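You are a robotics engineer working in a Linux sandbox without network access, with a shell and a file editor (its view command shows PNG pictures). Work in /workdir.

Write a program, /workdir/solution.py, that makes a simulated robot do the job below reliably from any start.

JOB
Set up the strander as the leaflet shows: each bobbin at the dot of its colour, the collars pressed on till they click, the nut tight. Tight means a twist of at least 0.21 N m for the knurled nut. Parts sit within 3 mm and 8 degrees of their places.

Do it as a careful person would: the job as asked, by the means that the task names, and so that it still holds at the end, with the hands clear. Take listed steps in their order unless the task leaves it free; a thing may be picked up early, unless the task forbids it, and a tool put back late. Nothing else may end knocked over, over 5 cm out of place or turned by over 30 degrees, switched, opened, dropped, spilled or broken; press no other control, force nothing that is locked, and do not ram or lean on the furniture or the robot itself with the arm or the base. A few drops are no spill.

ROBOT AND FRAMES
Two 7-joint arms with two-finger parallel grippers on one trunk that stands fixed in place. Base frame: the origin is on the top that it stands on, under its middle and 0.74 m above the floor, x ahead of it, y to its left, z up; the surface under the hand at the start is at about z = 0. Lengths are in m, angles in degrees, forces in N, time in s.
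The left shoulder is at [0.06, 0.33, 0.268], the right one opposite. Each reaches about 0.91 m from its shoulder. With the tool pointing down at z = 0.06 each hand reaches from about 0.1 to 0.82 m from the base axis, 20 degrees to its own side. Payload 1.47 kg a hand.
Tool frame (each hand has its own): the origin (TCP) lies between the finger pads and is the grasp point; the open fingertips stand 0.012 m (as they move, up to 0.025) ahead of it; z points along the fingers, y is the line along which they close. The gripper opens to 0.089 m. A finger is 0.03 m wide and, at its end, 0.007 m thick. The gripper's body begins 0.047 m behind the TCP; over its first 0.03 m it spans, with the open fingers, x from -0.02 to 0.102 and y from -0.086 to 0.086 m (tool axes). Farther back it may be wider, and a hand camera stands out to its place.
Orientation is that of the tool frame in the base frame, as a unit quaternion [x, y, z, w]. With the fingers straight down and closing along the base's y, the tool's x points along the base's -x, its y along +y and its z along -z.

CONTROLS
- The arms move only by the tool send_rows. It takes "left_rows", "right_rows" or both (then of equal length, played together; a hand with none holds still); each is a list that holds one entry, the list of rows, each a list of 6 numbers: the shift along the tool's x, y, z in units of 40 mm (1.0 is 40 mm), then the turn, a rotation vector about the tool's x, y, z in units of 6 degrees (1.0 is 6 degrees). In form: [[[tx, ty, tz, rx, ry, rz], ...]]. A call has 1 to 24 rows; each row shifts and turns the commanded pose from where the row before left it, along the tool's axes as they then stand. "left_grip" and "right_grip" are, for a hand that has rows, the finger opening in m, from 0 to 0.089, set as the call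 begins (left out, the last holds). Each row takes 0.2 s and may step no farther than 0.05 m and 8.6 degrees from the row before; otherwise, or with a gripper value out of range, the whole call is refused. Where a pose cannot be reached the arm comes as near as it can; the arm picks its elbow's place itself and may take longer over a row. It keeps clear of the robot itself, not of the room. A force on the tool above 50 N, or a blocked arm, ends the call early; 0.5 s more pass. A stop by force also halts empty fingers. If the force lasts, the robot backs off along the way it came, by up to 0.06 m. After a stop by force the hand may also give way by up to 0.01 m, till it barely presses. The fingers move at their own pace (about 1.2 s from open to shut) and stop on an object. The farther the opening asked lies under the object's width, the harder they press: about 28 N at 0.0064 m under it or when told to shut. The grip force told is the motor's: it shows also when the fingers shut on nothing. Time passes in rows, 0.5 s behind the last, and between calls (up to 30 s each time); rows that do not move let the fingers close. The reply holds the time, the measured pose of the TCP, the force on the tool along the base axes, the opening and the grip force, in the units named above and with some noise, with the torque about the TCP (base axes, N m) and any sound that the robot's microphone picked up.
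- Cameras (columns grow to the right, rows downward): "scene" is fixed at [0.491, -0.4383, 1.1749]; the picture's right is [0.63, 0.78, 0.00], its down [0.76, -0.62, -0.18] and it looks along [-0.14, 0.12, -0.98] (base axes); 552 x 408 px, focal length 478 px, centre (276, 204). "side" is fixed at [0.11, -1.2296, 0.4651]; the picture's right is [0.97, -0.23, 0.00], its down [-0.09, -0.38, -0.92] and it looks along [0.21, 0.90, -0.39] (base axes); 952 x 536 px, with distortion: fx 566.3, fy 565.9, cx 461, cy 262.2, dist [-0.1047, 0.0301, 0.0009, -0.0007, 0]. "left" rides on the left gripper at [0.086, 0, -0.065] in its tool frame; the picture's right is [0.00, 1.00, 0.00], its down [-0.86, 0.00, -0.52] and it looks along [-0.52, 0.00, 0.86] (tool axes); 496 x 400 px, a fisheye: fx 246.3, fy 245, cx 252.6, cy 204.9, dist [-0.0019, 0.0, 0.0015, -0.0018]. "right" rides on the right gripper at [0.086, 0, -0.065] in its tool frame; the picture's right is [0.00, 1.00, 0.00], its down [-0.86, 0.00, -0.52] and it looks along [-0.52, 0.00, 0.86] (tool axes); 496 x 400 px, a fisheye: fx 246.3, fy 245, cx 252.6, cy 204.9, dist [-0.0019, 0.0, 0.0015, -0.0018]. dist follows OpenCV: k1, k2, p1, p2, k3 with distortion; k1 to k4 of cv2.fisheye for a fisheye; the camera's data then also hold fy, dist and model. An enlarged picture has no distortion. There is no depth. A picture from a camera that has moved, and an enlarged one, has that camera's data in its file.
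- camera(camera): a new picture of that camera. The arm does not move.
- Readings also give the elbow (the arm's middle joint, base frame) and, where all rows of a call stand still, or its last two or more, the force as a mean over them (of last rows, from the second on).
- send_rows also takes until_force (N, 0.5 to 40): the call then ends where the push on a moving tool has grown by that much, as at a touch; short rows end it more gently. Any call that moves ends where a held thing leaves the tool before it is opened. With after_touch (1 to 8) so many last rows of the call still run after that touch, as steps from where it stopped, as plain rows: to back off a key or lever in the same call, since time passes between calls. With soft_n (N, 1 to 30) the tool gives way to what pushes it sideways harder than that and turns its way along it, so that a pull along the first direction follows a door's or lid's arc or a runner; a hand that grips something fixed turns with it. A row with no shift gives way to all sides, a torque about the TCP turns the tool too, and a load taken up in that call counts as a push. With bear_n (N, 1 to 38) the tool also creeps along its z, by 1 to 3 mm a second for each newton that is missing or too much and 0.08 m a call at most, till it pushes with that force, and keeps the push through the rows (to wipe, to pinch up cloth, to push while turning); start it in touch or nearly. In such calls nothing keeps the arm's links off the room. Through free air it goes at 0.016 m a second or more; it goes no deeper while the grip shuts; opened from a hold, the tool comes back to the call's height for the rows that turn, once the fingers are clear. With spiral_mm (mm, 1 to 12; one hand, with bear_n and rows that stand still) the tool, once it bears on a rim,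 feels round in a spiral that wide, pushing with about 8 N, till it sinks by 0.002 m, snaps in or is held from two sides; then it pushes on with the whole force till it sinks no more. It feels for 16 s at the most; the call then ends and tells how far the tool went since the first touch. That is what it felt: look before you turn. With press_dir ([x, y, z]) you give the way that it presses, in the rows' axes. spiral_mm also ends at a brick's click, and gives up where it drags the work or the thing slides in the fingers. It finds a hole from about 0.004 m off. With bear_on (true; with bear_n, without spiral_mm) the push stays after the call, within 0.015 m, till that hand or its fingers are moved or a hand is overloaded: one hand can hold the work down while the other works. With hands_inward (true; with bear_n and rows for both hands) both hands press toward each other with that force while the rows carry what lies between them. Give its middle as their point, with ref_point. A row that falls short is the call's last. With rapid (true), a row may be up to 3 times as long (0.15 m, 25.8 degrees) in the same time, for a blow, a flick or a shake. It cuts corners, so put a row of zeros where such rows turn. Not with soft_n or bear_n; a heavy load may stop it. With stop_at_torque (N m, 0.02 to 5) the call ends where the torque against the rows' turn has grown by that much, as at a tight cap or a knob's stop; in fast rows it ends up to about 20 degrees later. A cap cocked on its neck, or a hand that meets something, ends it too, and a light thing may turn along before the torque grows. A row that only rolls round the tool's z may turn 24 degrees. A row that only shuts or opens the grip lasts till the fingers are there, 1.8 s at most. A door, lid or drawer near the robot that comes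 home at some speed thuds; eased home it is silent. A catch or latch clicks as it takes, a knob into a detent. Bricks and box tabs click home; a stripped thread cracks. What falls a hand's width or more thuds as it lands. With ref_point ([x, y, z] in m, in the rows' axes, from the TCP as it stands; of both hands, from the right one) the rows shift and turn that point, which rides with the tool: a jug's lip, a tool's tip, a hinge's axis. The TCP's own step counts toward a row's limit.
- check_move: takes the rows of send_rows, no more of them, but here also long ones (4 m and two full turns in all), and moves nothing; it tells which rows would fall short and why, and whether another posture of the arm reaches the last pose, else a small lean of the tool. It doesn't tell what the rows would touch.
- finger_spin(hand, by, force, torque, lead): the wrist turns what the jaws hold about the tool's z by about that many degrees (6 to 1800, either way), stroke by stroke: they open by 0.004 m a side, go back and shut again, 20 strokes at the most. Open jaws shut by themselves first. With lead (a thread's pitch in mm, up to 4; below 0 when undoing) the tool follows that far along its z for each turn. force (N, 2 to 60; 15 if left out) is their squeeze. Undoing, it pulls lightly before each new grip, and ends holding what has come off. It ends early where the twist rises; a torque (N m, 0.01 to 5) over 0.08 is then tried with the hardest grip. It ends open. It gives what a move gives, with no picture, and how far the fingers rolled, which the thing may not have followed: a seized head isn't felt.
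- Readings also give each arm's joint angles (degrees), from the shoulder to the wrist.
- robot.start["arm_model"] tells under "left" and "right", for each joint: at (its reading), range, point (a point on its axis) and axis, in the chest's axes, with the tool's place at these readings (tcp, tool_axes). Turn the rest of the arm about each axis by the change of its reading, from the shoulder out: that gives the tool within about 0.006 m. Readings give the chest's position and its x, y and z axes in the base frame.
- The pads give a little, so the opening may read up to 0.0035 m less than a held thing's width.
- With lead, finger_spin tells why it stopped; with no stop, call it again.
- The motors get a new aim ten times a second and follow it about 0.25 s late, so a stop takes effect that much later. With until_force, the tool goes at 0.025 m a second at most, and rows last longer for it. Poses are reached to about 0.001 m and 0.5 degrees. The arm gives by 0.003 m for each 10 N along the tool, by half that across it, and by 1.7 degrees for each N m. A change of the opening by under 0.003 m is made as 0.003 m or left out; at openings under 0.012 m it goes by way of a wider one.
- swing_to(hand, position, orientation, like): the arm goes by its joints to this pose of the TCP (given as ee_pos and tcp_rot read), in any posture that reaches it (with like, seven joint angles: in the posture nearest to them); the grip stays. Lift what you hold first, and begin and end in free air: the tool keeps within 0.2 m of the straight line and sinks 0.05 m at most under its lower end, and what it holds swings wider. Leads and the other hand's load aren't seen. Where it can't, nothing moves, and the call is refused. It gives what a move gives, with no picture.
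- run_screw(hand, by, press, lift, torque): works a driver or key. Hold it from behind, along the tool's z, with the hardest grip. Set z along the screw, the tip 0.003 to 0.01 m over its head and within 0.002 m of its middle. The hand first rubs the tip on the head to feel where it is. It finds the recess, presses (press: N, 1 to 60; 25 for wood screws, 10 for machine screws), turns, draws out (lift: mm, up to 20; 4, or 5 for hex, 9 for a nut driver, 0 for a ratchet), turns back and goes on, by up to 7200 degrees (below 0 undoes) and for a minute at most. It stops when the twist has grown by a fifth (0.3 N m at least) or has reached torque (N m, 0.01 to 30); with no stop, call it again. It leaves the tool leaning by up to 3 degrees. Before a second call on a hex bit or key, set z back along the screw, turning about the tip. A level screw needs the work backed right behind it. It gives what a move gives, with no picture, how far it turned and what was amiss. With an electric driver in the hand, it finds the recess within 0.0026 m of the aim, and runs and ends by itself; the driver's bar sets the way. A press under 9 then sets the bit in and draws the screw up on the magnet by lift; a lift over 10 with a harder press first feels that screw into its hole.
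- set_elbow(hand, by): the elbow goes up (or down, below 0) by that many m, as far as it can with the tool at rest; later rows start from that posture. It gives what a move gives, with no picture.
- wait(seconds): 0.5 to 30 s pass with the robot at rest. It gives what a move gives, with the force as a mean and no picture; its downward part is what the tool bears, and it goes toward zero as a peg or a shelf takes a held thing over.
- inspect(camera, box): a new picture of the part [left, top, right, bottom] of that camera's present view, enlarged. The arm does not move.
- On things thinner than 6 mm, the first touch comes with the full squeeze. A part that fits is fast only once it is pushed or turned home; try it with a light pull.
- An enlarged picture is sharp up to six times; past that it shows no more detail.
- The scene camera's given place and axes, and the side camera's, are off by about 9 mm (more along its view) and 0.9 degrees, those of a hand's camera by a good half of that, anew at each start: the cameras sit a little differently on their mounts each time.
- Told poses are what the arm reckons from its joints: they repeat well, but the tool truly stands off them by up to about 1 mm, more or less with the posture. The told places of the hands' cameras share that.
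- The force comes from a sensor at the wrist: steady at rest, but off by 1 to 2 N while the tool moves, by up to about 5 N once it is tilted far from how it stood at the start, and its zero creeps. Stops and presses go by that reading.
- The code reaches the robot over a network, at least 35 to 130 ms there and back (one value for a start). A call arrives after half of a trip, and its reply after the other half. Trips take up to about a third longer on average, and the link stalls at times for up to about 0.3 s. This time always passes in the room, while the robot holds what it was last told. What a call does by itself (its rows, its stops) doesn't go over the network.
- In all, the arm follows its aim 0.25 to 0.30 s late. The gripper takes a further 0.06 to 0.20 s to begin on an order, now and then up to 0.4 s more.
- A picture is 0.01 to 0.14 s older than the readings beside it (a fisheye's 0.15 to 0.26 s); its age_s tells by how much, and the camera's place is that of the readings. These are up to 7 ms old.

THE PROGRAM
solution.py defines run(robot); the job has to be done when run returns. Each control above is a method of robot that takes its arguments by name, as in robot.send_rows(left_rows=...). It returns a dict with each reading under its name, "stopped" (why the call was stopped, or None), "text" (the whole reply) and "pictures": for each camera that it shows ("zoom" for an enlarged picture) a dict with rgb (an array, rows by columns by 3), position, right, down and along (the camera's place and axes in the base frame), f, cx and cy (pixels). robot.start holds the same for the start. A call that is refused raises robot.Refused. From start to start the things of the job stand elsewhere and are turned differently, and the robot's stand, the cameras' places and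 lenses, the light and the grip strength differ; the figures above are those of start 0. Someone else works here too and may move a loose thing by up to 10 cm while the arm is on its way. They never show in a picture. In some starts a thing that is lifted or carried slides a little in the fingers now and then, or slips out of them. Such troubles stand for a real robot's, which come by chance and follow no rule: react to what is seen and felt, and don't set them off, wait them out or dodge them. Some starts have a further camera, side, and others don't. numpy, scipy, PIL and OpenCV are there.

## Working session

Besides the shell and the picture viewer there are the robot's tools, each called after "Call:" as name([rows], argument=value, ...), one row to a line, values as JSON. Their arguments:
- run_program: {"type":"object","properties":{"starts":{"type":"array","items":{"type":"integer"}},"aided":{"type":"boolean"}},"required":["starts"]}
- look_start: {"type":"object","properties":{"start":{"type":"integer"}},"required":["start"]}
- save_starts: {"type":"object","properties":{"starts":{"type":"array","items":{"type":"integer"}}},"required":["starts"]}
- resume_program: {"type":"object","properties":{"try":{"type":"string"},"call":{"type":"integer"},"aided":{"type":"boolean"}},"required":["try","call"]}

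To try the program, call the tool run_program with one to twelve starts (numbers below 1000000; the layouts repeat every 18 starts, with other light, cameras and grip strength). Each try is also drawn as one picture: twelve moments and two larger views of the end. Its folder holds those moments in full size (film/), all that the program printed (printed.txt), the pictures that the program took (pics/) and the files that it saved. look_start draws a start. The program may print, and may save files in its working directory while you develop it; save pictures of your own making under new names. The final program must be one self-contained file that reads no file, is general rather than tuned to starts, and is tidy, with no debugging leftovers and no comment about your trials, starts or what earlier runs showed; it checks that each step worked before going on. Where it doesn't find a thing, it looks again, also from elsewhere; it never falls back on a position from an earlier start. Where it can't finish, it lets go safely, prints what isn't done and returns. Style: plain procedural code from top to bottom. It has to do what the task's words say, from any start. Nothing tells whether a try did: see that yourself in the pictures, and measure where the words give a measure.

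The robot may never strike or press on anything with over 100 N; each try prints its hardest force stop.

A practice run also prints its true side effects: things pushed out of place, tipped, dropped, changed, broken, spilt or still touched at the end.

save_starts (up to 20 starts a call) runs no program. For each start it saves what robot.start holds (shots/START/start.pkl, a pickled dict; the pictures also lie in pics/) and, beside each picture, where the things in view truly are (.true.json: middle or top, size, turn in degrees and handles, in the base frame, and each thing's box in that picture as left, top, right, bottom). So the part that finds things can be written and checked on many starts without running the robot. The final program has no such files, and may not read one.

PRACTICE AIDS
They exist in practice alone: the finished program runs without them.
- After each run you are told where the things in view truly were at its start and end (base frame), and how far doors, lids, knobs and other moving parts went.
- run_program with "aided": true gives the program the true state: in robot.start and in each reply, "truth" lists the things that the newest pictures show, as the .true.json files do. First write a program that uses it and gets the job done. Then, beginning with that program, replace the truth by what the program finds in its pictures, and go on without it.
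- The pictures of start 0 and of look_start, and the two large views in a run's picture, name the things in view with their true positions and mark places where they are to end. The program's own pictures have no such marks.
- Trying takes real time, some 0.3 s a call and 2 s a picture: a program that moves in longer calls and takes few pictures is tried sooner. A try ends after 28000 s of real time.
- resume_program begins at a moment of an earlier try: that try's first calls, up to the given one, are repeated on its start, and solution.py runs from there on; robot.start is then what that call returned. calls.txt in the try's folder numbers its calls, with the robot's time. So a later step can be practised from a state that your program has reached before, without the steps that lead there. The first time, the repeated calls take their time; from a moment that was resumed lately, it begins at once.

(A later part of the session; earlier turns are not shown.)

```bash
cd /workdir && ls -la . src dev && cat src/a_head.py
```

```text
.:
total 44
drwxr-xr-x  8 agent agent 4096 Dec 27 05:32 .
drwxr-xr-x 22 root  root  4096 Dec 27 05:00 ..
drwxr-xr-x  2 agent agent 4096 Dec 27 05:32 dev
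drwxr-xr-x  2 agent agent 4096 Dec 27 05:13 pics
drwxr-xr-x  9 agent agent 4096 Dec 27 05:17 runs
drwxr-xr-x 44 agent agent 4096 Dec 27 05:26 shots
-rw-r--r--  1 agent agent 3404 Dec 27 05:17 solution.py
drwxr-xr-x  2 agent agent 4096 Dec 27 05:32 src
drwxr-xr-x  3 agent agent 4096 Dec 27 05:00 start0
-rw-r--r--  1 agent agent  810 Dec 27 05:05 tab.py

dev:
total 68
drwxr-xr-x 2 agent agent 4096 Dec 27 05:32 .
drwxr-xr-x 8 agent agent 4096 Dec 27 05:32 ..
-rw-r--r-- 1 agent agent 1592 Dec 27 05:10 ba0.py
-rw-r--r-- 1 agent agent 2237 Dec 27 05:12 ba1.py
-rw-r--r-- 1 agent agent 2167 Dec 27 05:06 base0.py
-rw-r--r-- 1 agent agent 2122 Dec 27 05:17 base1.py
-rw-r--r-- 1 agent agent 2926 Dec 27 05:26 col.py
-rw-r--r-- 1 agent agent 1854 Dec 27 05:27 lay.py
-rw-r--r-- 1 agent agent  365 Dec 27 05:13 m2.py
-rw-r--r-- 1 agent agent 1718 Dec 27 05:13 m3.py
-rw-r--r-- 1 agent agent  992 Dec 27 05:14 m4.py
-rw-r--r-- 1 agent agent 2651 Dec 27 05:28 m5.py
-rw-r--r-- 1 agent agent 1136 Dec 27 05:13 meas.py
-rw-r--r-- 1 agent agent  394 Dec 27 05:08 mont.py
-rw-r--r-- 1 agent agent  897 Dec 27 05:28 str.pkl
-rw-r--r-- 1 agent agent 1827 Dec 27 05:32 t1.py
-rw-r--r-- 1 agent agent  216 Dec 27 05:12 x0.npy

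src:
total 36
drwxr-xr-x 2 agent agent  4096 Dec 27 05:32 .
drwxr-xr-x 8 agent agent  4096 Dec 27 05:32 ..
-rw-r--r-- 1 agent agent  4982 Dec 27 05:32 a_head.py
-rw-r--r-- 1 agent agent  7283 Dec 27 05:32 b_see.py
-rw-r--r-- 1 agent agent 10986 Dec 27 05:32 c_room.py
"""Set up the strander: bobbins, collars, lay plate, knurled nut, die bridge, closing die.

The hand cameras are calibrated on the strander's dots. Parts are found by colour and measured by
their outlines, on the bench, in the fingers and on their seats. Grasps and paths are chosen on a
height map of the bench.

Lengths are in m, angles in degrees. A stance is [x, y, z, heading, lean] of the tool: heading is
the bearing of its camera side, lean tips the fingers toward that side. A frame is (origin, axes).
"""
import itertools
from types import SimpleNamespace

import cv2
import numpy as np
from scipy.optimize import least_squares, linear_sum_assignment
from scipy.spatial.transform import Rotation

HANDS = ("left", "right")
UP = np.array([0.0, 0.0, 1.0])
STILL = [0.0] * 6

# The arms
UPPER_ARM, FOREARM, WRIST_OFFSET, TOOL_LENGTH = 0.2977, 0.351, 0.076, 0.247
SHORTEST_SPAN, LONGEST_SPAN, WIDEST_TWIST = 0.155, 0.643, 150
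TRAVEL_Z = 0.36

# The strander and the leaflet
DISC_RADIUS, DISC_Z, DOT_RING, SPINDLE_RING, POST_OFFSET = 0.12, 0.038, 0.046, 0.0875, 0.138
BOARD_WIDTH, BOARD_RUN, BOARD_RISE, BOARD_FOOT = 0.42, 0.149, 0.26, 0.185
THREAD_PITCH_MM, THREAD_TRAVEL, NUT_TORQUE = 1.25, 0.0075, 0.32

# The parts. width: between the pads; tips: fingertips over the part's foot; entry and seat: the
# foot's height where it meets the strander and where it rests; rims: (radius, height) of the
# circles seen from above; skirt: the same for the circle at the foot.
KINDS = {
    "bobbin": SimpleNamespace(radius=0.026, height=0.050, width=0.052, tips=0.018, entry=0.105, seat=0.040,
                              rims=[(0.0133, 0.05), (0.0233, 0.05)], skirt=(0.026, 0.0)),
    "collar": SimpleNamespace(radius=0.012, height=0.016, width=0.024, tips=0.004, entry=0.105, seat=0.091,
                              rims=[(0.0047, 0.016), (0.011, 0.016), (0.012, 0.015)], skirt=(0.012, 0.0)),
    "plate": SimpleNamespace(radius=0.046, height=0.018, width=0.029, tips=0.008, entry=0.163, seat=0.125,
                             rims=[(0.015, 0.018), (0.046, 0.005)], skirt=(0.046, 0.0)),
    "nut": SimpleNamespace(radius=0.014, height=0.021, width=0.028, tips=0.007, entry=0.163, seat=0.1505,
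                           rims=[(0.0046, 0.021), (0.0131, 0.021), (0.014, 0.02)], skirt=(0.012, 0.0)),
    "bridge": SimpleNamespace(radius=0.021, height=0.015, width=0.024, tips=0.003, entry=0.207, seat=0.185,
                              rims=[(0.01235, 0.015)], skirt=(0.021, 0.0)),
    "die": SimpleNamespace(radius=0.012, height=0.021, width=0.024, tips=0.011, entry=0.200, seat=0.192,
                           rims=[(0.0059, 0.0205), (0.0107, 0.021), (0.012, 0.0195)], skirt=(0.012, 0.0)),
}
BRIDGE_HALF_LENGTH, BRIDGE_GRIP_SHIFT, EYELET_RING = 0.15, 0.037, 0.036

# Colours in a picture that is balanced on the bench's wood
COLOURS = {
    "wood": (160, 120, 75), "black": (45, 43, 38), "grey": (145, 135, 118), "paper": (235, 215, 185),
    "base": (30, 95, 135), "collar": (214, 100, 42), "plate": (155, 32, 29), "nut": (145, 108, 44),
    "bridge": (222, 153, 36), "red": (187, 54, 51), "blue": (64, 87, 151), "yellow": (238, 181, 44),
    "green": (65, 138, 71), "brown": (120, 77, 56), "white": (244, 229, 200),
}
BOBBIN_COLOURS = ("red", "blue", "yellow", "green", "brown", "white")

job = SimpleNamespace()


class Setback(Exception):
    """A step did not work out."""


# ---------------------------------------------------------------- geometry

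def wrap(angle, period=360):
    return (angle + period / 2) % period - period / 2


def bearing(vector):
    return np.degrees(np.arctan2(vector[..., 1], vector[..., 0]))


def level(angle):
    """Level unit vectors at these bearings."""
    angle = np.radians(angle)
    return np.stack([np.cos(angle), np.sin(angle), np.zeros_like(angle)], -1)


def yawed(angle):
    """Upright axes whose x has this bearing."""
    x = level(angle)
    return np.stack([x, np.cross(UP, x), np.broadcast_to(UP, x.shape)], -1)


def tool_axes(heading, lean):
    ahead, lean = level(heading), np.radians(lean)[..., None]
    x = ahead * np.cos(lean) + UP * np.sin(lean)
    z = ahead * np.sin(lean) - UP * np.cos(lean)
    return np.stack([x, np.cross(z, x), z], -1)


def frame_of(stance):
    return stance[..., :3], tool_axes(stance[..., 3], stance[..., 4])


def stance_of(frame):
    position, axes = frame
    lean = np.degrees(np.arctan2(axes[2, 0], -axes[2, 2]))
    return np.r_[position, bearing(axes[:, 1]) + 90, lean]


def placed(points, frame):
    """Points given in a frame, or in each of many, in the base frame."""
    origin, axes = frame
    return origin[..., None, :] + points @ np.swapaxes(axes, -1, -2)


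def length(vectors):
    return np.linalg.norm(vectors, axis=-1)


def apart(a, b):
    """Level distance."""
    return length(np.asarray(a)[..., :2] - np.asarray(b)[..., :2])


def grid(*ranges):
    return np.stack(np.meshgrid(*ranges, indexing="ij"), -1).reshape(-1, len(ranges)).astype(float)
```

```bash
cd /workdir && cat src/b_see.py
```

```text
# ---------------------------------------------------------------- pictures

def as_view(camera, picture):
    """A picture with its colours balanced and its camera's place corrected."""
    u, _, vt = np.linalg.svd(np.column_stack([picture["right"], picture["down"], picture["along"]]))
    view = SimpleNamespace(
        camera=camera, told=(np.asarray(picture["position"], float), u @ vt),
        focal=np.array([picture["f"], picture.get("fy", picture["f"])]),
        centre=np.array([picture["cx"], picture["cy"]]),
        fisheye=picture["dist"] if picture.get("model") == "fisheye" else None,
        image=np.asarray(picture["rgb"], np.float32) * job.gain.get(camera, np.float32(1)))
    return mounted(view, job.mount.get(camera, np.zeros(6)))


def mounted(view, mount):
    position, axes = view.told
    view.position = position + axes @ mount[:3]
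    view.axes = axes @ Rotation.from_rotvec(mount[3:]).as_matrix()
    return view


def project(view, points):
    rays = (points - view.position) @ view.axes
    if view.fisheye is None:
        scale = 1 / np.maximum(rays[..., 2], 1e-4)
    else:
        off_axis = np.hypot(rays[..., 0], rays[..., 1]) + 1e-9
        angle = np.arctan2(off_axis, rays[..., 2])
        bent = angle * np.polyval([*view.fisheye[::-1], 1], np.minimum(angle, 1.3) ** 2)
        scale = bent / off_axis
    return view.centre + view.focal * rays[..., :2] * scale[..., None]


def sample(image, pixels):
    pixels = pixels.astype(np.float32)
    return cv2.remap(image, pixels[..., 0], pixels[..., 1], cv2.INTER_LINEAR, borderMode=cv2.BORDER_REPLICATE)


def in_sight(view, points, pixels):
    """Which points lie in the picture and, for a hand camera, clear of its fingers and rim."""
    rows, columns = view.image.shape[:2]
    inside = (pixels > 1).all(-1) & (pixels < (columns - 2, rows - 2)).all(-1)
    if view.camera in HANDS:
        rays = (points - view.position) @ view.axes
        inside &= (rays[..., 1] < 0.13 * rays[..., 2]) & (rays[..., 2] > 0.55 * length(rays))
    return inside


def flatten(view, centre, z, half, step):
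    """The level plane at this height as the view shows it: image, points and what is in sight."""
    ticks = np.arange(-half, half + step / 2, step)
    points = np.stack(np.broadcast_arrays(centre[0] + ticks, centre[1] + ticks[:, None], z), -1)
    pixels = project(view, points)
    return sample(view.image, pixels), points, in_sight(view, points, pixels)


def tint(colours):
    colours = np.asarray(colours, np.float32) + 8
    total = colours.sum(-1)
    return np.stack([colours[..., 0] / total, colours[..., 2] / total, np.log(total)], -1)


def likeness(tints, colour, hue_spread=0.035, light_spread=0.35):
    """From 0 to 1, how much each pixel looks like this colour."""
    miss = (tints - tint(COLOURS[colour])) / np.float32([hue_spread, hue_spread, light_spread])
    return np.exp(-0.5 * (miss ** 2).sum(-1))


def zone_mean(values, zone):
    return cv2.filter2D(values.astype(np.float32), -1, (zone / zone.sum()).astype(np.float32))


def ring(inner, outer, step):
    ticks = np.arange(-np.ceil(outer / step), np.ceil(outer / step) + 1) * step
    radius = np.hypot(ticks, ticks[:, None])
    return (radius >= inner) & (radius <= outer)


def balance(camera, picture):
    """The gain that gives the bench its usual colour in this camera."""
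    image, _, seen = flatten(as_view(camera, picture), (0.3, picture["position"][1] / 2), 0.0, 0.4, 0.008)
    red, green, blue = np.moveaxis(image, -1, 0)
    wood = seen & (red > 1.15 * green) & (green > 1.22 * blue) & (red > 40)
    if wood.sum() < 50:
        raise Setback(f"the {camera} camera does not see the bench")
    return np.float32(COLOURS["wood"] / np.median(image[wood], 0))


def best_guess(score, start, spread, rounds=14):
    """Maximise score(guesses, progress) by drawing guesses ever closer round the best ones."""
    random = np.random.default_rng(0)
    mean, shape = np.array(start, float), np.diag(np.square(spread))
    count = 60 * len(mean) + 60
    for progress in np.linspace(0, 1, rounds):
        guesses = random.multivariate_normal(mean, shape, count * (4 if progress == 0 else 1))
        guesses[0] = mean
        best = guesses[np.argsort(-score(guesses, progress))[:count // 10]]
        mean = best.mean(0)
        shape = 1.3 * np.cov(best.T) + 0.08 * shape
    return mean


def circle(radius, z, bearings, centre=0.0):
    """Points of a circle, each with its tangent."""
    return np.stack([centre + radius * level(bearings) + z * UP, level(bearings + 90)], 1)


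def segment(start, end, count):
    points = np.linspace(start, end, count)
    return np.stack([points, np.broadcast_to((points[-1] - points[0]) / length(points[-1] - points[0]), points.shape)], 1)


def outline(kind, toward):
    """The edges of an upright part that a camera at this bearing in the part's frame sees."""
    shape, around = KINDS[kind], np.arange(0, 360, 7.5)
    edges = [circle(radius, z, around) for radius, z in shape.rims]
    if kind == "bridge":
        flanks = np.r_[np.arange(45, 136, 7.5), np.arange(225, 316, 7.5)]
        edges.append(circle(shape.radius, shape.height, flanks))
        for end, side in itertools.product((-1, 1), (-0.012, 0.012)):
            edges.append(segment((0.022 * end, side, shape.height), (0.14 * end, side, shape.height), 24))
    else:
        edges.append(circle(*shape.skirt, toward + np.arange(-55, 56, 5)))
    if kind == "plate":
        edges += [circle(0.0043, 0.006, around[::4], EYELET_RING * level(angle)) for angle in range(0, 360, 60)]
    return np.concatenate(edges)


def fit_outline(view, edges, frames_for, start, spread, pull=0.0):
    """The parameters that lay these edges on the picture's, and the share of edges that was found.

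    frames_for turns rows of parameters into frames; pull draws the parameters toward start.
    """
    points, tangents = edges[:, 0], edges[:, 1]
    first = frames_for(np.array([start], float))
    pixels = project(view, placed(points, first))[0]
    shown = (pixels > 3).all(-1) & (pixels < np.array(view.image.shape[1::-1]) - 4).all(-1)
    if shown.sum() < 12:
        return np.array(start, float), 0.0
    points, tangents = points[shown], tangents[shown]
    per_metre = view.focal[0] / length(placed(points, first)[0].mean(0) - view.position)
    coarsest = max(1.0, 0.3 * spread[0] * per_metre)

    def contrast(guesses, blur):
        frames = frames_for(guesses)
        on_edge = project(view, placed(points, frames))
        along = project(view, placed(points + 1e-4 * tangents, frames)) - on_edge
        across = along[..., ::-1] * (1, -1) * (blur / length(along))[..., None]
        image = cv2.GaussianBlur(view.image, (0, 0), blur)
        return length(sample(image, on_edge + across) - sample(image, on_edge - across))

    def score(guesses, progress):
        blur = coarsest ** max(0.0, 1 - 1.4 * progress)
        drift = (((guesses - start) / spread) ** 2).sum(1)
        return np.log1p(contrast(guesses, blur) / 8).mean(1) - pull * drift

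    best = best_guess(score, start, spread)
    return best, float((contrast(best[None], 1.0) > 7).mean())


def upright_frames(guesses):
    """Frames for rows of [x, y, z, yaw]."""
    return guesses[:, :3], yawed(guesses[:, 3])
```

```bash
cd /workdir && cat src/c_room.py; cat dev/base1.py; cat dev/t1.py
```

```text
# ---------------------------------------------------------------- what stands on the bench

def column(centre, radius, top):
    """An upright body, as its ground plan and its height."""
    return centre[:2] + radius * level(np.arange(0, 360, 20))[:, :2], top


def block(centre, yaw, along, across, top):
    corners = np.array([[along[i], across[j], 0] for i, j in ((0, 0), (1, 0), (1, 1), (0, 1))])
    return centre[:2] + (corners @ yawed(yaw).T)[:, :2], top


def spindle(number):
    return job.strander.centre + SPINDLE_RING * level(job.strander.yaw + 30 + 60 * number)


def part_bodies(part):
    shape, z = KINDS[part.kind], part.foot[2]
    if part.kind == "plate":
        return [column(part.foot, shape.radius, z + 0.007), column(part.foot, 0.015, z + shape.height)]
    bodies = [column(part.foot, shape.radius, z + shape.height)]
    if part.kind == "bridge":
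        ends = (-BRIDGE_HALF_LENGTH, BRIDGE_HALF_LENGTH)
        bodies.append(block(part.foot, part.yaw, ends, (-0.012, 0.012), z + shape.height))
    return bodies


def fixed_bodies():
    """The strander with what is on it, the leaflet, and the robot's feet."""
    centre, yaw = job.strander.centre, job.strander.yaw
    bodies = [block(centre, yaw, (-0.16, 0.16), (-0.07, 0.07), 0.02), column(centre, DISC_RADIUS, DISC_Z),
              column(centre, 0.012, 0.125), column(centre, 0.008, 0.163)]
    bodies += [column(spindle(number), 0.006, 0.105) for number in range(6)]
    bodies += [column(centre + side * POST_OFFSET * level(yaw), 0.008, 0.207) for side in (-1, 1)]
    for part in job.seated:
        bodies += part_bodies(part)
    foot, facing, sides = job.leaflet.foot, job.leaflet.yaw, (-BOARD_WIDTH / 2, BOARD_WIDTH / 2)
    for share in np.arange(0, 1, 1 / 16):
        bodies.append(block(foot, facing, (share * BOARD_RUN - 0.003, BOARD_FOOT), sides, (share + 1 / 16) * BOARD_RISE))
    for shoulder in job.shoulder.values():
        bodies += [column(shoulder, 0.066, 0.015), column(shoulder, 0.052, 0.33)]
    return bodies + [column(np.zeros(3), 0.052, 0.06), block(np.zeros(3), 0, (-0.12, 0.05), (-0.03, 0.03), 0.12),
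                     column(np.array([-0.04, 0]), 0.03, 2.0)]


def hide(seen, view, points, bodies, margin=0.004):
    """Clear in the mask of a flattened view what these bodies cover."""
    corner, step, z = points[0, 0, :2], points[0, 1, 0] - points[0, 0, 0], points[0, 0, 2]
    covered = np.zeros(seen.shape, np.uint8)
    for plan, top in bodies:
        if top > z:
            stretch = (view.position[2] - z) / max(view.position[2] - top, 0.02)
            plan = np.r_[plan, view.position[:2] + (plan - view.position[:2]) * stretch]
        elif top < z - 0.012:
            continue
        cv2.fillConvexPoly(covered, cv2.convexHull(np.int32((plan - corner) / step + 0.5)), 1)
    seen &= cv2.dilate(covered, np.uint8(ring(0, margin, step))) == 0


# ---------------------------------------------------------------- finding things

def strander_in(view):
    """(score, centre, yaw) of the best match for a grey disc between two blue wings."""
    step = 0.004
    image, points, seen = flatten(view, (0.4, 0.0), 0.03, 0.6, step)
    tints = tint(image)
    grey = zone_mean(likeness(tints, "grey") * seen, ring(0, 0.115, step))
    blue = likeness(tints, "base", 0.07, 0.6) * seen
    beyond = ring(0.125, 0.18, step)
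    offsets = grid(*[(np.arange(len(beyond)) - len(beyond) // 2) * step] * 2)[:, ::-1]
    best = (0.0, None, None)
    for yaw in range(0, 180, 4):
        wings = (np.abs(offsets @ yawed(yaw)[:2, :2]) < (0.16, 0.07)).all(1).reshape(beyond.shape) & beyond
        score = grey * zone_mean(blue, wings)
        if score.max() > best[0]:
            best = (float(score.max()), points.reshape(-1, 3)[score.argmax()] * (1, 1, 0), yaw)
    return best


def dot_places(centre, yaw):
    return centre + DOT_RING * level(yaw + 30 + 60 * np.arange(6)) + DISC_Z * UP


def dots_in(view):
    """The dots that this view shows, as (number, pixel, colour)."""
    around = np.arange(0, 360, 10)
    one_dot = np.concatenate([circle(radius, 0, around) for radius in (0.0102, 0.0114)])
    disc = np.concatenate([circle(0.0105, DISC_Z, around[::2], place * (1, 1, 0)) for place in dot_places(0, 0)]
                          + [circle(DISC_RADIUS, DISC_Z, around)])
    start = np.r_[job.strander.centre, job.strander.yaw]
    rough, _ = fit_outline(view, disc, upright_frames, start, (0.008, 0.008, 0.004, 2))
    dots = []
    for number, place in enumerate(dot_places(rough[:3], rough[3])):
        fine, share = fit_outline(view, one_dot, upright_frames, np.r_[place, 0], (0.001, 0.001, 0.0005, 0.01))
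        image, _, seen = flatten(view, fine, fine[2], 0.005, 0.001)
        if share > 0.9 and seen.all():
            dots.append((number, project(view, fine[:3]), np.median(image.reshape(-1, 3), 0)))
    return dots


def find_leaflet(views):
    """Fit the leaning board, which stands along one side of the strander, to the paper in these views."""
    def on_board(sideways, upward):
        return np.array([(share * BOARD_RUN, y, share * BOARD_RISE + 0.003) for y, share in grid(sideways, upward)])

    edge = BOARD_WIDTH / 2
    across, rising = np.linspace(-edge + 0.01, edge - 0.01, 14), np.linspace(0.03, 0.9, 7)
    inside = np.r_[on_board(across, [0.02, 0.06]), on_board([-edge + 0.005, edge - 0.005], rising),
                   on_board(across[1::3], rising[1:])]
    outside = np.r_[on_board([-edge - 0.008, edge + 0.008], rising), grid([-0.008, -0.02], across, [0])]
    points = np.r_[inside, outside]
    weights = np.r_[np.ones(len(inside)), np.full(len(outside), -1.5)]
    papers = [likeness(tint(view.image), "paper", 0.025, 0.3) for view in views]

    def score(guesses, progress):
        places = placed(points, (guesses * (1, 1, 0), yawed(guesses[:, 2])))
        total = 0.0
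        for view, paper in zip(views, papers):
            pixels = project(view, places)
            found = sample(cv2.GaussianBlur(paper, (0, 0), 4 - 3 * progress), pixels)
            total = total + ((found - 0.25) * in_sight(view, places, pixels)) @ weights
        return total

    sides = job.strander.yaw + np.array([90, -90])
    guesses = [best_guess(score, np.r_[(job.strander.centre + 0.2 * level(side))[:2], side], (0.04, 0.04, 8))
               for side in sides]
    scores = score(np.array(guesses), 1.0)
    if scores.max() < 8:
        raise Setback("the leaflet is not in sight")
    x, y, yaw = guesses[scores.argmax()]
    job.leaflet = SimpleNamespace(foot=np.array([x, y, 0.0]), yaw=yaw)
    job.wall_yaw = sides[scores.argmax()]


def note_bench(view):
    """Add the bare wood in this view to the map of the bench."""
    image, points, seen = flatten(view, (0.4, 0.0), 0.0, 1.0, 0.01)
    wood = np.uint8(seen & (likeness(tint(image), "wood", 0.03, 0.5) > 0.4))
    job.bench_points = points
    job.bench = job.bench | cv2.morphologyEx(wood, cv2.MORPH_OPEN, np.ones((3, 3), np.uint8))


def wall_body():
    """The wall stands behind the leaflet, where the bench ends."""
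    centre, backward = job.strander.centre, level(job.wall_yaw)
    plan, _ = block(job.leaflet.foot, job.leaflet.yaw, (0, BOARD_FOOT), (-BOARD_WIDTH / 2, BOARD_WIDTH / 2), 0)
    behind = ((plan - centre[:2]) @ backward[:2]).max()
    bench = np.sort((job.bench_points[job.bench > 0] - centre) @ backward)
    if len(bench) > 100:
        behind = max(behind, bench[-30])
    return block(centre, job.wall_yaw, (behind, 2.0), (-2.0, 2.0), 2.0)


def new_part(kind, foot, yaw=0.0, colour=None):
    return SimpleNamespace(kind=kind, colour=colour, foot=np.array(foot, float), yaw=float(yaw))


def name_of(part):
    return f"{part.colour} {part.kind}" if part.colour else part.kind


def peaks(score, points, least, spacing):
    """The points where the score is highest in its surroundings, the best first."""
    score = score.copy()
    while score.max() > least:
        point = points.reshape(-1, 3)[score.argmax()]
        score[apart(points, point) < spacing] = 0
        yield point


def parts_in(view, centre, half):
    """The upright loose parts in a square of the bench, and a test for whether a part would show."""
    step, bodies, found = 0.0015, fixed_bodies(), []
    layers = {}
    for z in (0.05, 0.018):
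        image, points, seen = flatten(view, centre, z, half, step)
        hide(seen, view, points, bodies)
        seen &= apart(points, view.position) < 1.25 * (view.position[2] - z)
        layers[z] = (tint(image), points, seen)

    tints, points, seen = layers[0.05]
    core = zone_mean(np.clip(5.7 - tints[..., 2], 0, 0.4) / 0.4 * seen, ring(0, 0.011, step))
    for colour in BOBBIN_COLOURS:
        face = zone_mean(likeness(tints, colour) * seen, ring(0.015, 0.022, step))
        found += [new_part("bobbin", point * (1, 1, 0), colour=colour)
                  for point in itertools.islice(peaks(face * core, points, 0.35, 0.05), 1)]

    tints, points, seen = layers[0.018]
    free = seen.copy()
    hide(free, view, points, [body for part in found for body in part_bodies(part)], 0.002)
    _, labels, stats, _ = cv2.connectedComponentsWithStats(np.uint8(free & (likeness(tints, "bridge", 0.04) > 0.3)))
    for label in 1 + np.flatnonzero(stats[1:, cv2.CC_STAT_AREA] > 0.005 / step ** 2):
        (x, y), sizes, angle = cv2.minAreaRect(np.float32(points[labels == label][:, :2]))
        if abs(max(sizes) - 2 * BRIDGE_HALF_LENGTH) < 0.02 and min(sizes) < 0.07:
            found.append(new_part("bridge", (x, y, 0), angle + (90 if sizes[0] < sizes[1] else 0)))
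    for point in itertools.islice(peaks(zone_mean(likeness(tints, "plate", 0.05) * free, ring(0.017, 0.042, step)),
                                        points, 0.45, 0.09), 1):
        found.append(new_part("plate", (point + (point - view.position) * 0.013 / view.position[2]) * (1, 1, 0)))
    hide(free, view, points, [body for part in found for body in part_bodies(part)], 0.002)
    wood = zone_mean(likeness(tints, "wood", 0.04, 0.6), ring(0.018, 0.026, step))
    for kind, colour, hue_spread in (("collar", "collar", 0.035), ("nut", "nut", 0.025), ("die", "grey", 0.03)):
        face = ring(0.0065, KINDS[kind].radius - 0.0015, step)
        hole = zone_mean(tints[..., 2], face) - zone_mean(tints[..., 2], ring(0, 0.003, step))
        score = zone_mean(likeness(tints, colour, hue_spread, 0.45) * free, face)
        score *= np.clip(hole / 0.35, 0, 1) * np.clip(wood / 0.3, 0, 1)
        found += [new_part(kind, point * (1, 1, 0)) for point in peaks(score, points, 0.45, 0.02)]

    def would_show(part):
        _, points, seen = layers[0.05 if part.kind == "bobbin" else 0.018]
        plan = np.concatenate([plan for plan, _ in part_bodies(part)])
        cells = np.int32((plan - points[0, 0, :2]) / step + 0.5)
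        shown = seen if part.kind == "bobbin" else free
        return (cells >= 0).all() and (cells < len(seen)).all() and shown[cells[:, 1], cells[:, 0]].all()

    return found, would_show


import numpy as np, time, pickle
from scipy.spatial.transform import Rotation as Rot
S={'aim':{}}
def pose(h):
    r=S['r']; return np.array(r[h+'_ee_pos']), Rot.from_quat(r[h+'_tcp_rot']).as_matrix()
def down(head,tilt=0):
    return Rot.from_euler('z',head+180,degrees=True).as_matrix()@np.diag([-1.,1,-1])@Rot.from_euler('y',-tilt,degrees=True).as_matrix()
def rep(h,tag):
    r=S['r']
    extra=[l for l in r['text'].split('\n') if not l.startswith(('left_','right_','chest','time_s','right joints','left joints'))]
    print(tag,'t',r['time_s'],r[h+'_ee_pos'],'F',r[h+'_ft_force'],'T',r[h+'_ft_torque'],'w',r[h+'_grip_width'],r[h+'_gripper_force'],'J7',r[h+'_joint angles'][6],r['stopped'],extra)
def send(h,rows,grip=None,tag='send',**k):
    a={h+'_rows':[rows]}
    if grip is not None:a[h+'_grip']=grip
    S['r']=S['robot'].send_rows(**a,**k)
    if S['r']['stopped'] or k: S['aim'][h]=pose(h)
    if tag: rep(h,tag)
    return S['r']
def go(h,p,R,grip=None,step=0.04,tag=None,**k):
    p=np.array(p,float);p0,R0=S['aim'].get(h) or pose(h)
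    rv=Rot.from_matrix(R0.T@R).as_rotvec()
    n=int(max(1,np.ceil(np.linalg.norm(p-p0)/step),np.ceil(np.degrees(np.linalg.norm(rv))/7.5)))
    rows=[];Q=R0
    for i in range(n):
        rows.append(list(map(float,np.r_[Q.T@(p-p0)/n/0.04,np.degrees(rv)/n/6])))
        Q=Q@Rot.from_rotvec(rv/n).as_matrix()
    S['aim'][h]=(p,R)
    for i in range(0,len(rows),24):
        r=send(h,rows[i:i+24],grip,tag,**k)
        if r['stopped']:
            if not tag: rep(h,'STOP')
            break
    return r
def grip(h,w): return send(h,[[0]*6],w,'grip %.3f'%w)
def swing(h,p,R,like=None):
    S['r']=S['robot'].swing_to(hand=h,position=list(map(float,p)),orientation=list(Rot.from_matrix(R).as_quat()),**({'like':like} if like else {}));S['aim'][h]=(np.array(p,float),R)
log=[]
def snap(h,box,tag):
    S['r']=S['robot'].wait(seconds=0.5)
    r=S['robot'].inspect(camera=h,box=box) if box else S['robot'].camera(camera=h)
    log.append(dict(list(r['pictures'].values())[0],pose=pose(h),hand=h,tag=tag,grip=S['r'][h+'_grip_width']))
    pickle.dump(log,open('log.pkl','wb'))
import pickle,json,glob,time,sys
exec(''.join(open(f'src/{n}.py').read() for n in ('a_head','b_see','c_room')))
ref=pickle.load(open('dev/str.pkl','rb'))
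def truth(d):
    T={}
    for c in ('scene','left','right','side'):
        for t in json.load(open(f'{d}/pics/000_{c}.true.json'))['things']: T[(t['name'],tuple(t['centre']))]=t
    return list(T.values())
for n in sorted(int(d[6:]) for d in glob.glob('shots/*')):
    d=f'shots/{n}';s=pickle.load(open(d+'/start.pkl','rb'));t0=time.time()
    job.gain={};job.mount={};job.seated=[];job.bench=0;job.shoulder={'left':np.array([.06,.33,.268]),'right':np.array([.06,-.33,.268])}
    cams=('scene',)+HANDS
    job.gain={c:balance(c,s['pictures'][c]) for c in cams}
    V=[as_view(c,s['pictures'][c]) for c in cams]
    F=[strander_in(v) for v in V];sc,c,yaw=max(F,key=lambda f:f[0]);job.strander=SimpleNamespace(centre=c,yaw=yaw)
    try: find_leaflet(V)
    except Setback as e: print(n,e);continue
    for v in V: note_bench(v)
    w=(wall_body()[0][0]-c[:2])@level(job.wall_yaw)[:2]
    T=truth(d);msg=''
    for v in V[1:]:
        found,ws=parts_in(v,v.position,0.45)
        for p in found:
            m=[apart(t['centre'],p.foot) for t in T if t['name'].split()[-1]==p.kind and (not p.colour or t['name'].startswith(p.colour))]
            if min(m)>0.015: msg+=f' FALSE {name_of(p)}{p.foot[:2].round(2)}'
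        for t in T:
            p=new_part(t['name'].split()[-1],np.array(t['centre'])*(1,1,0),t['yaw'])
            if ws(p) and not any(f.kind==p.kind and apart(f.foot,p.foot)<0.015 for f in found): msg+=f" MISS {t['name']} {apart(p.foot,v.position):.2f}"
        msg+=f' [{len(found)}]'
    print(n,n%18,[round(f[0],2) for f in F],c[:2].round(3),yaw,'leaf',job.leaflet.foot[:2].round(3),round(job.leaflet.yaw%360),'wall %.2f'%w,msg,'%.1fs'%(time.time()-t0))
```

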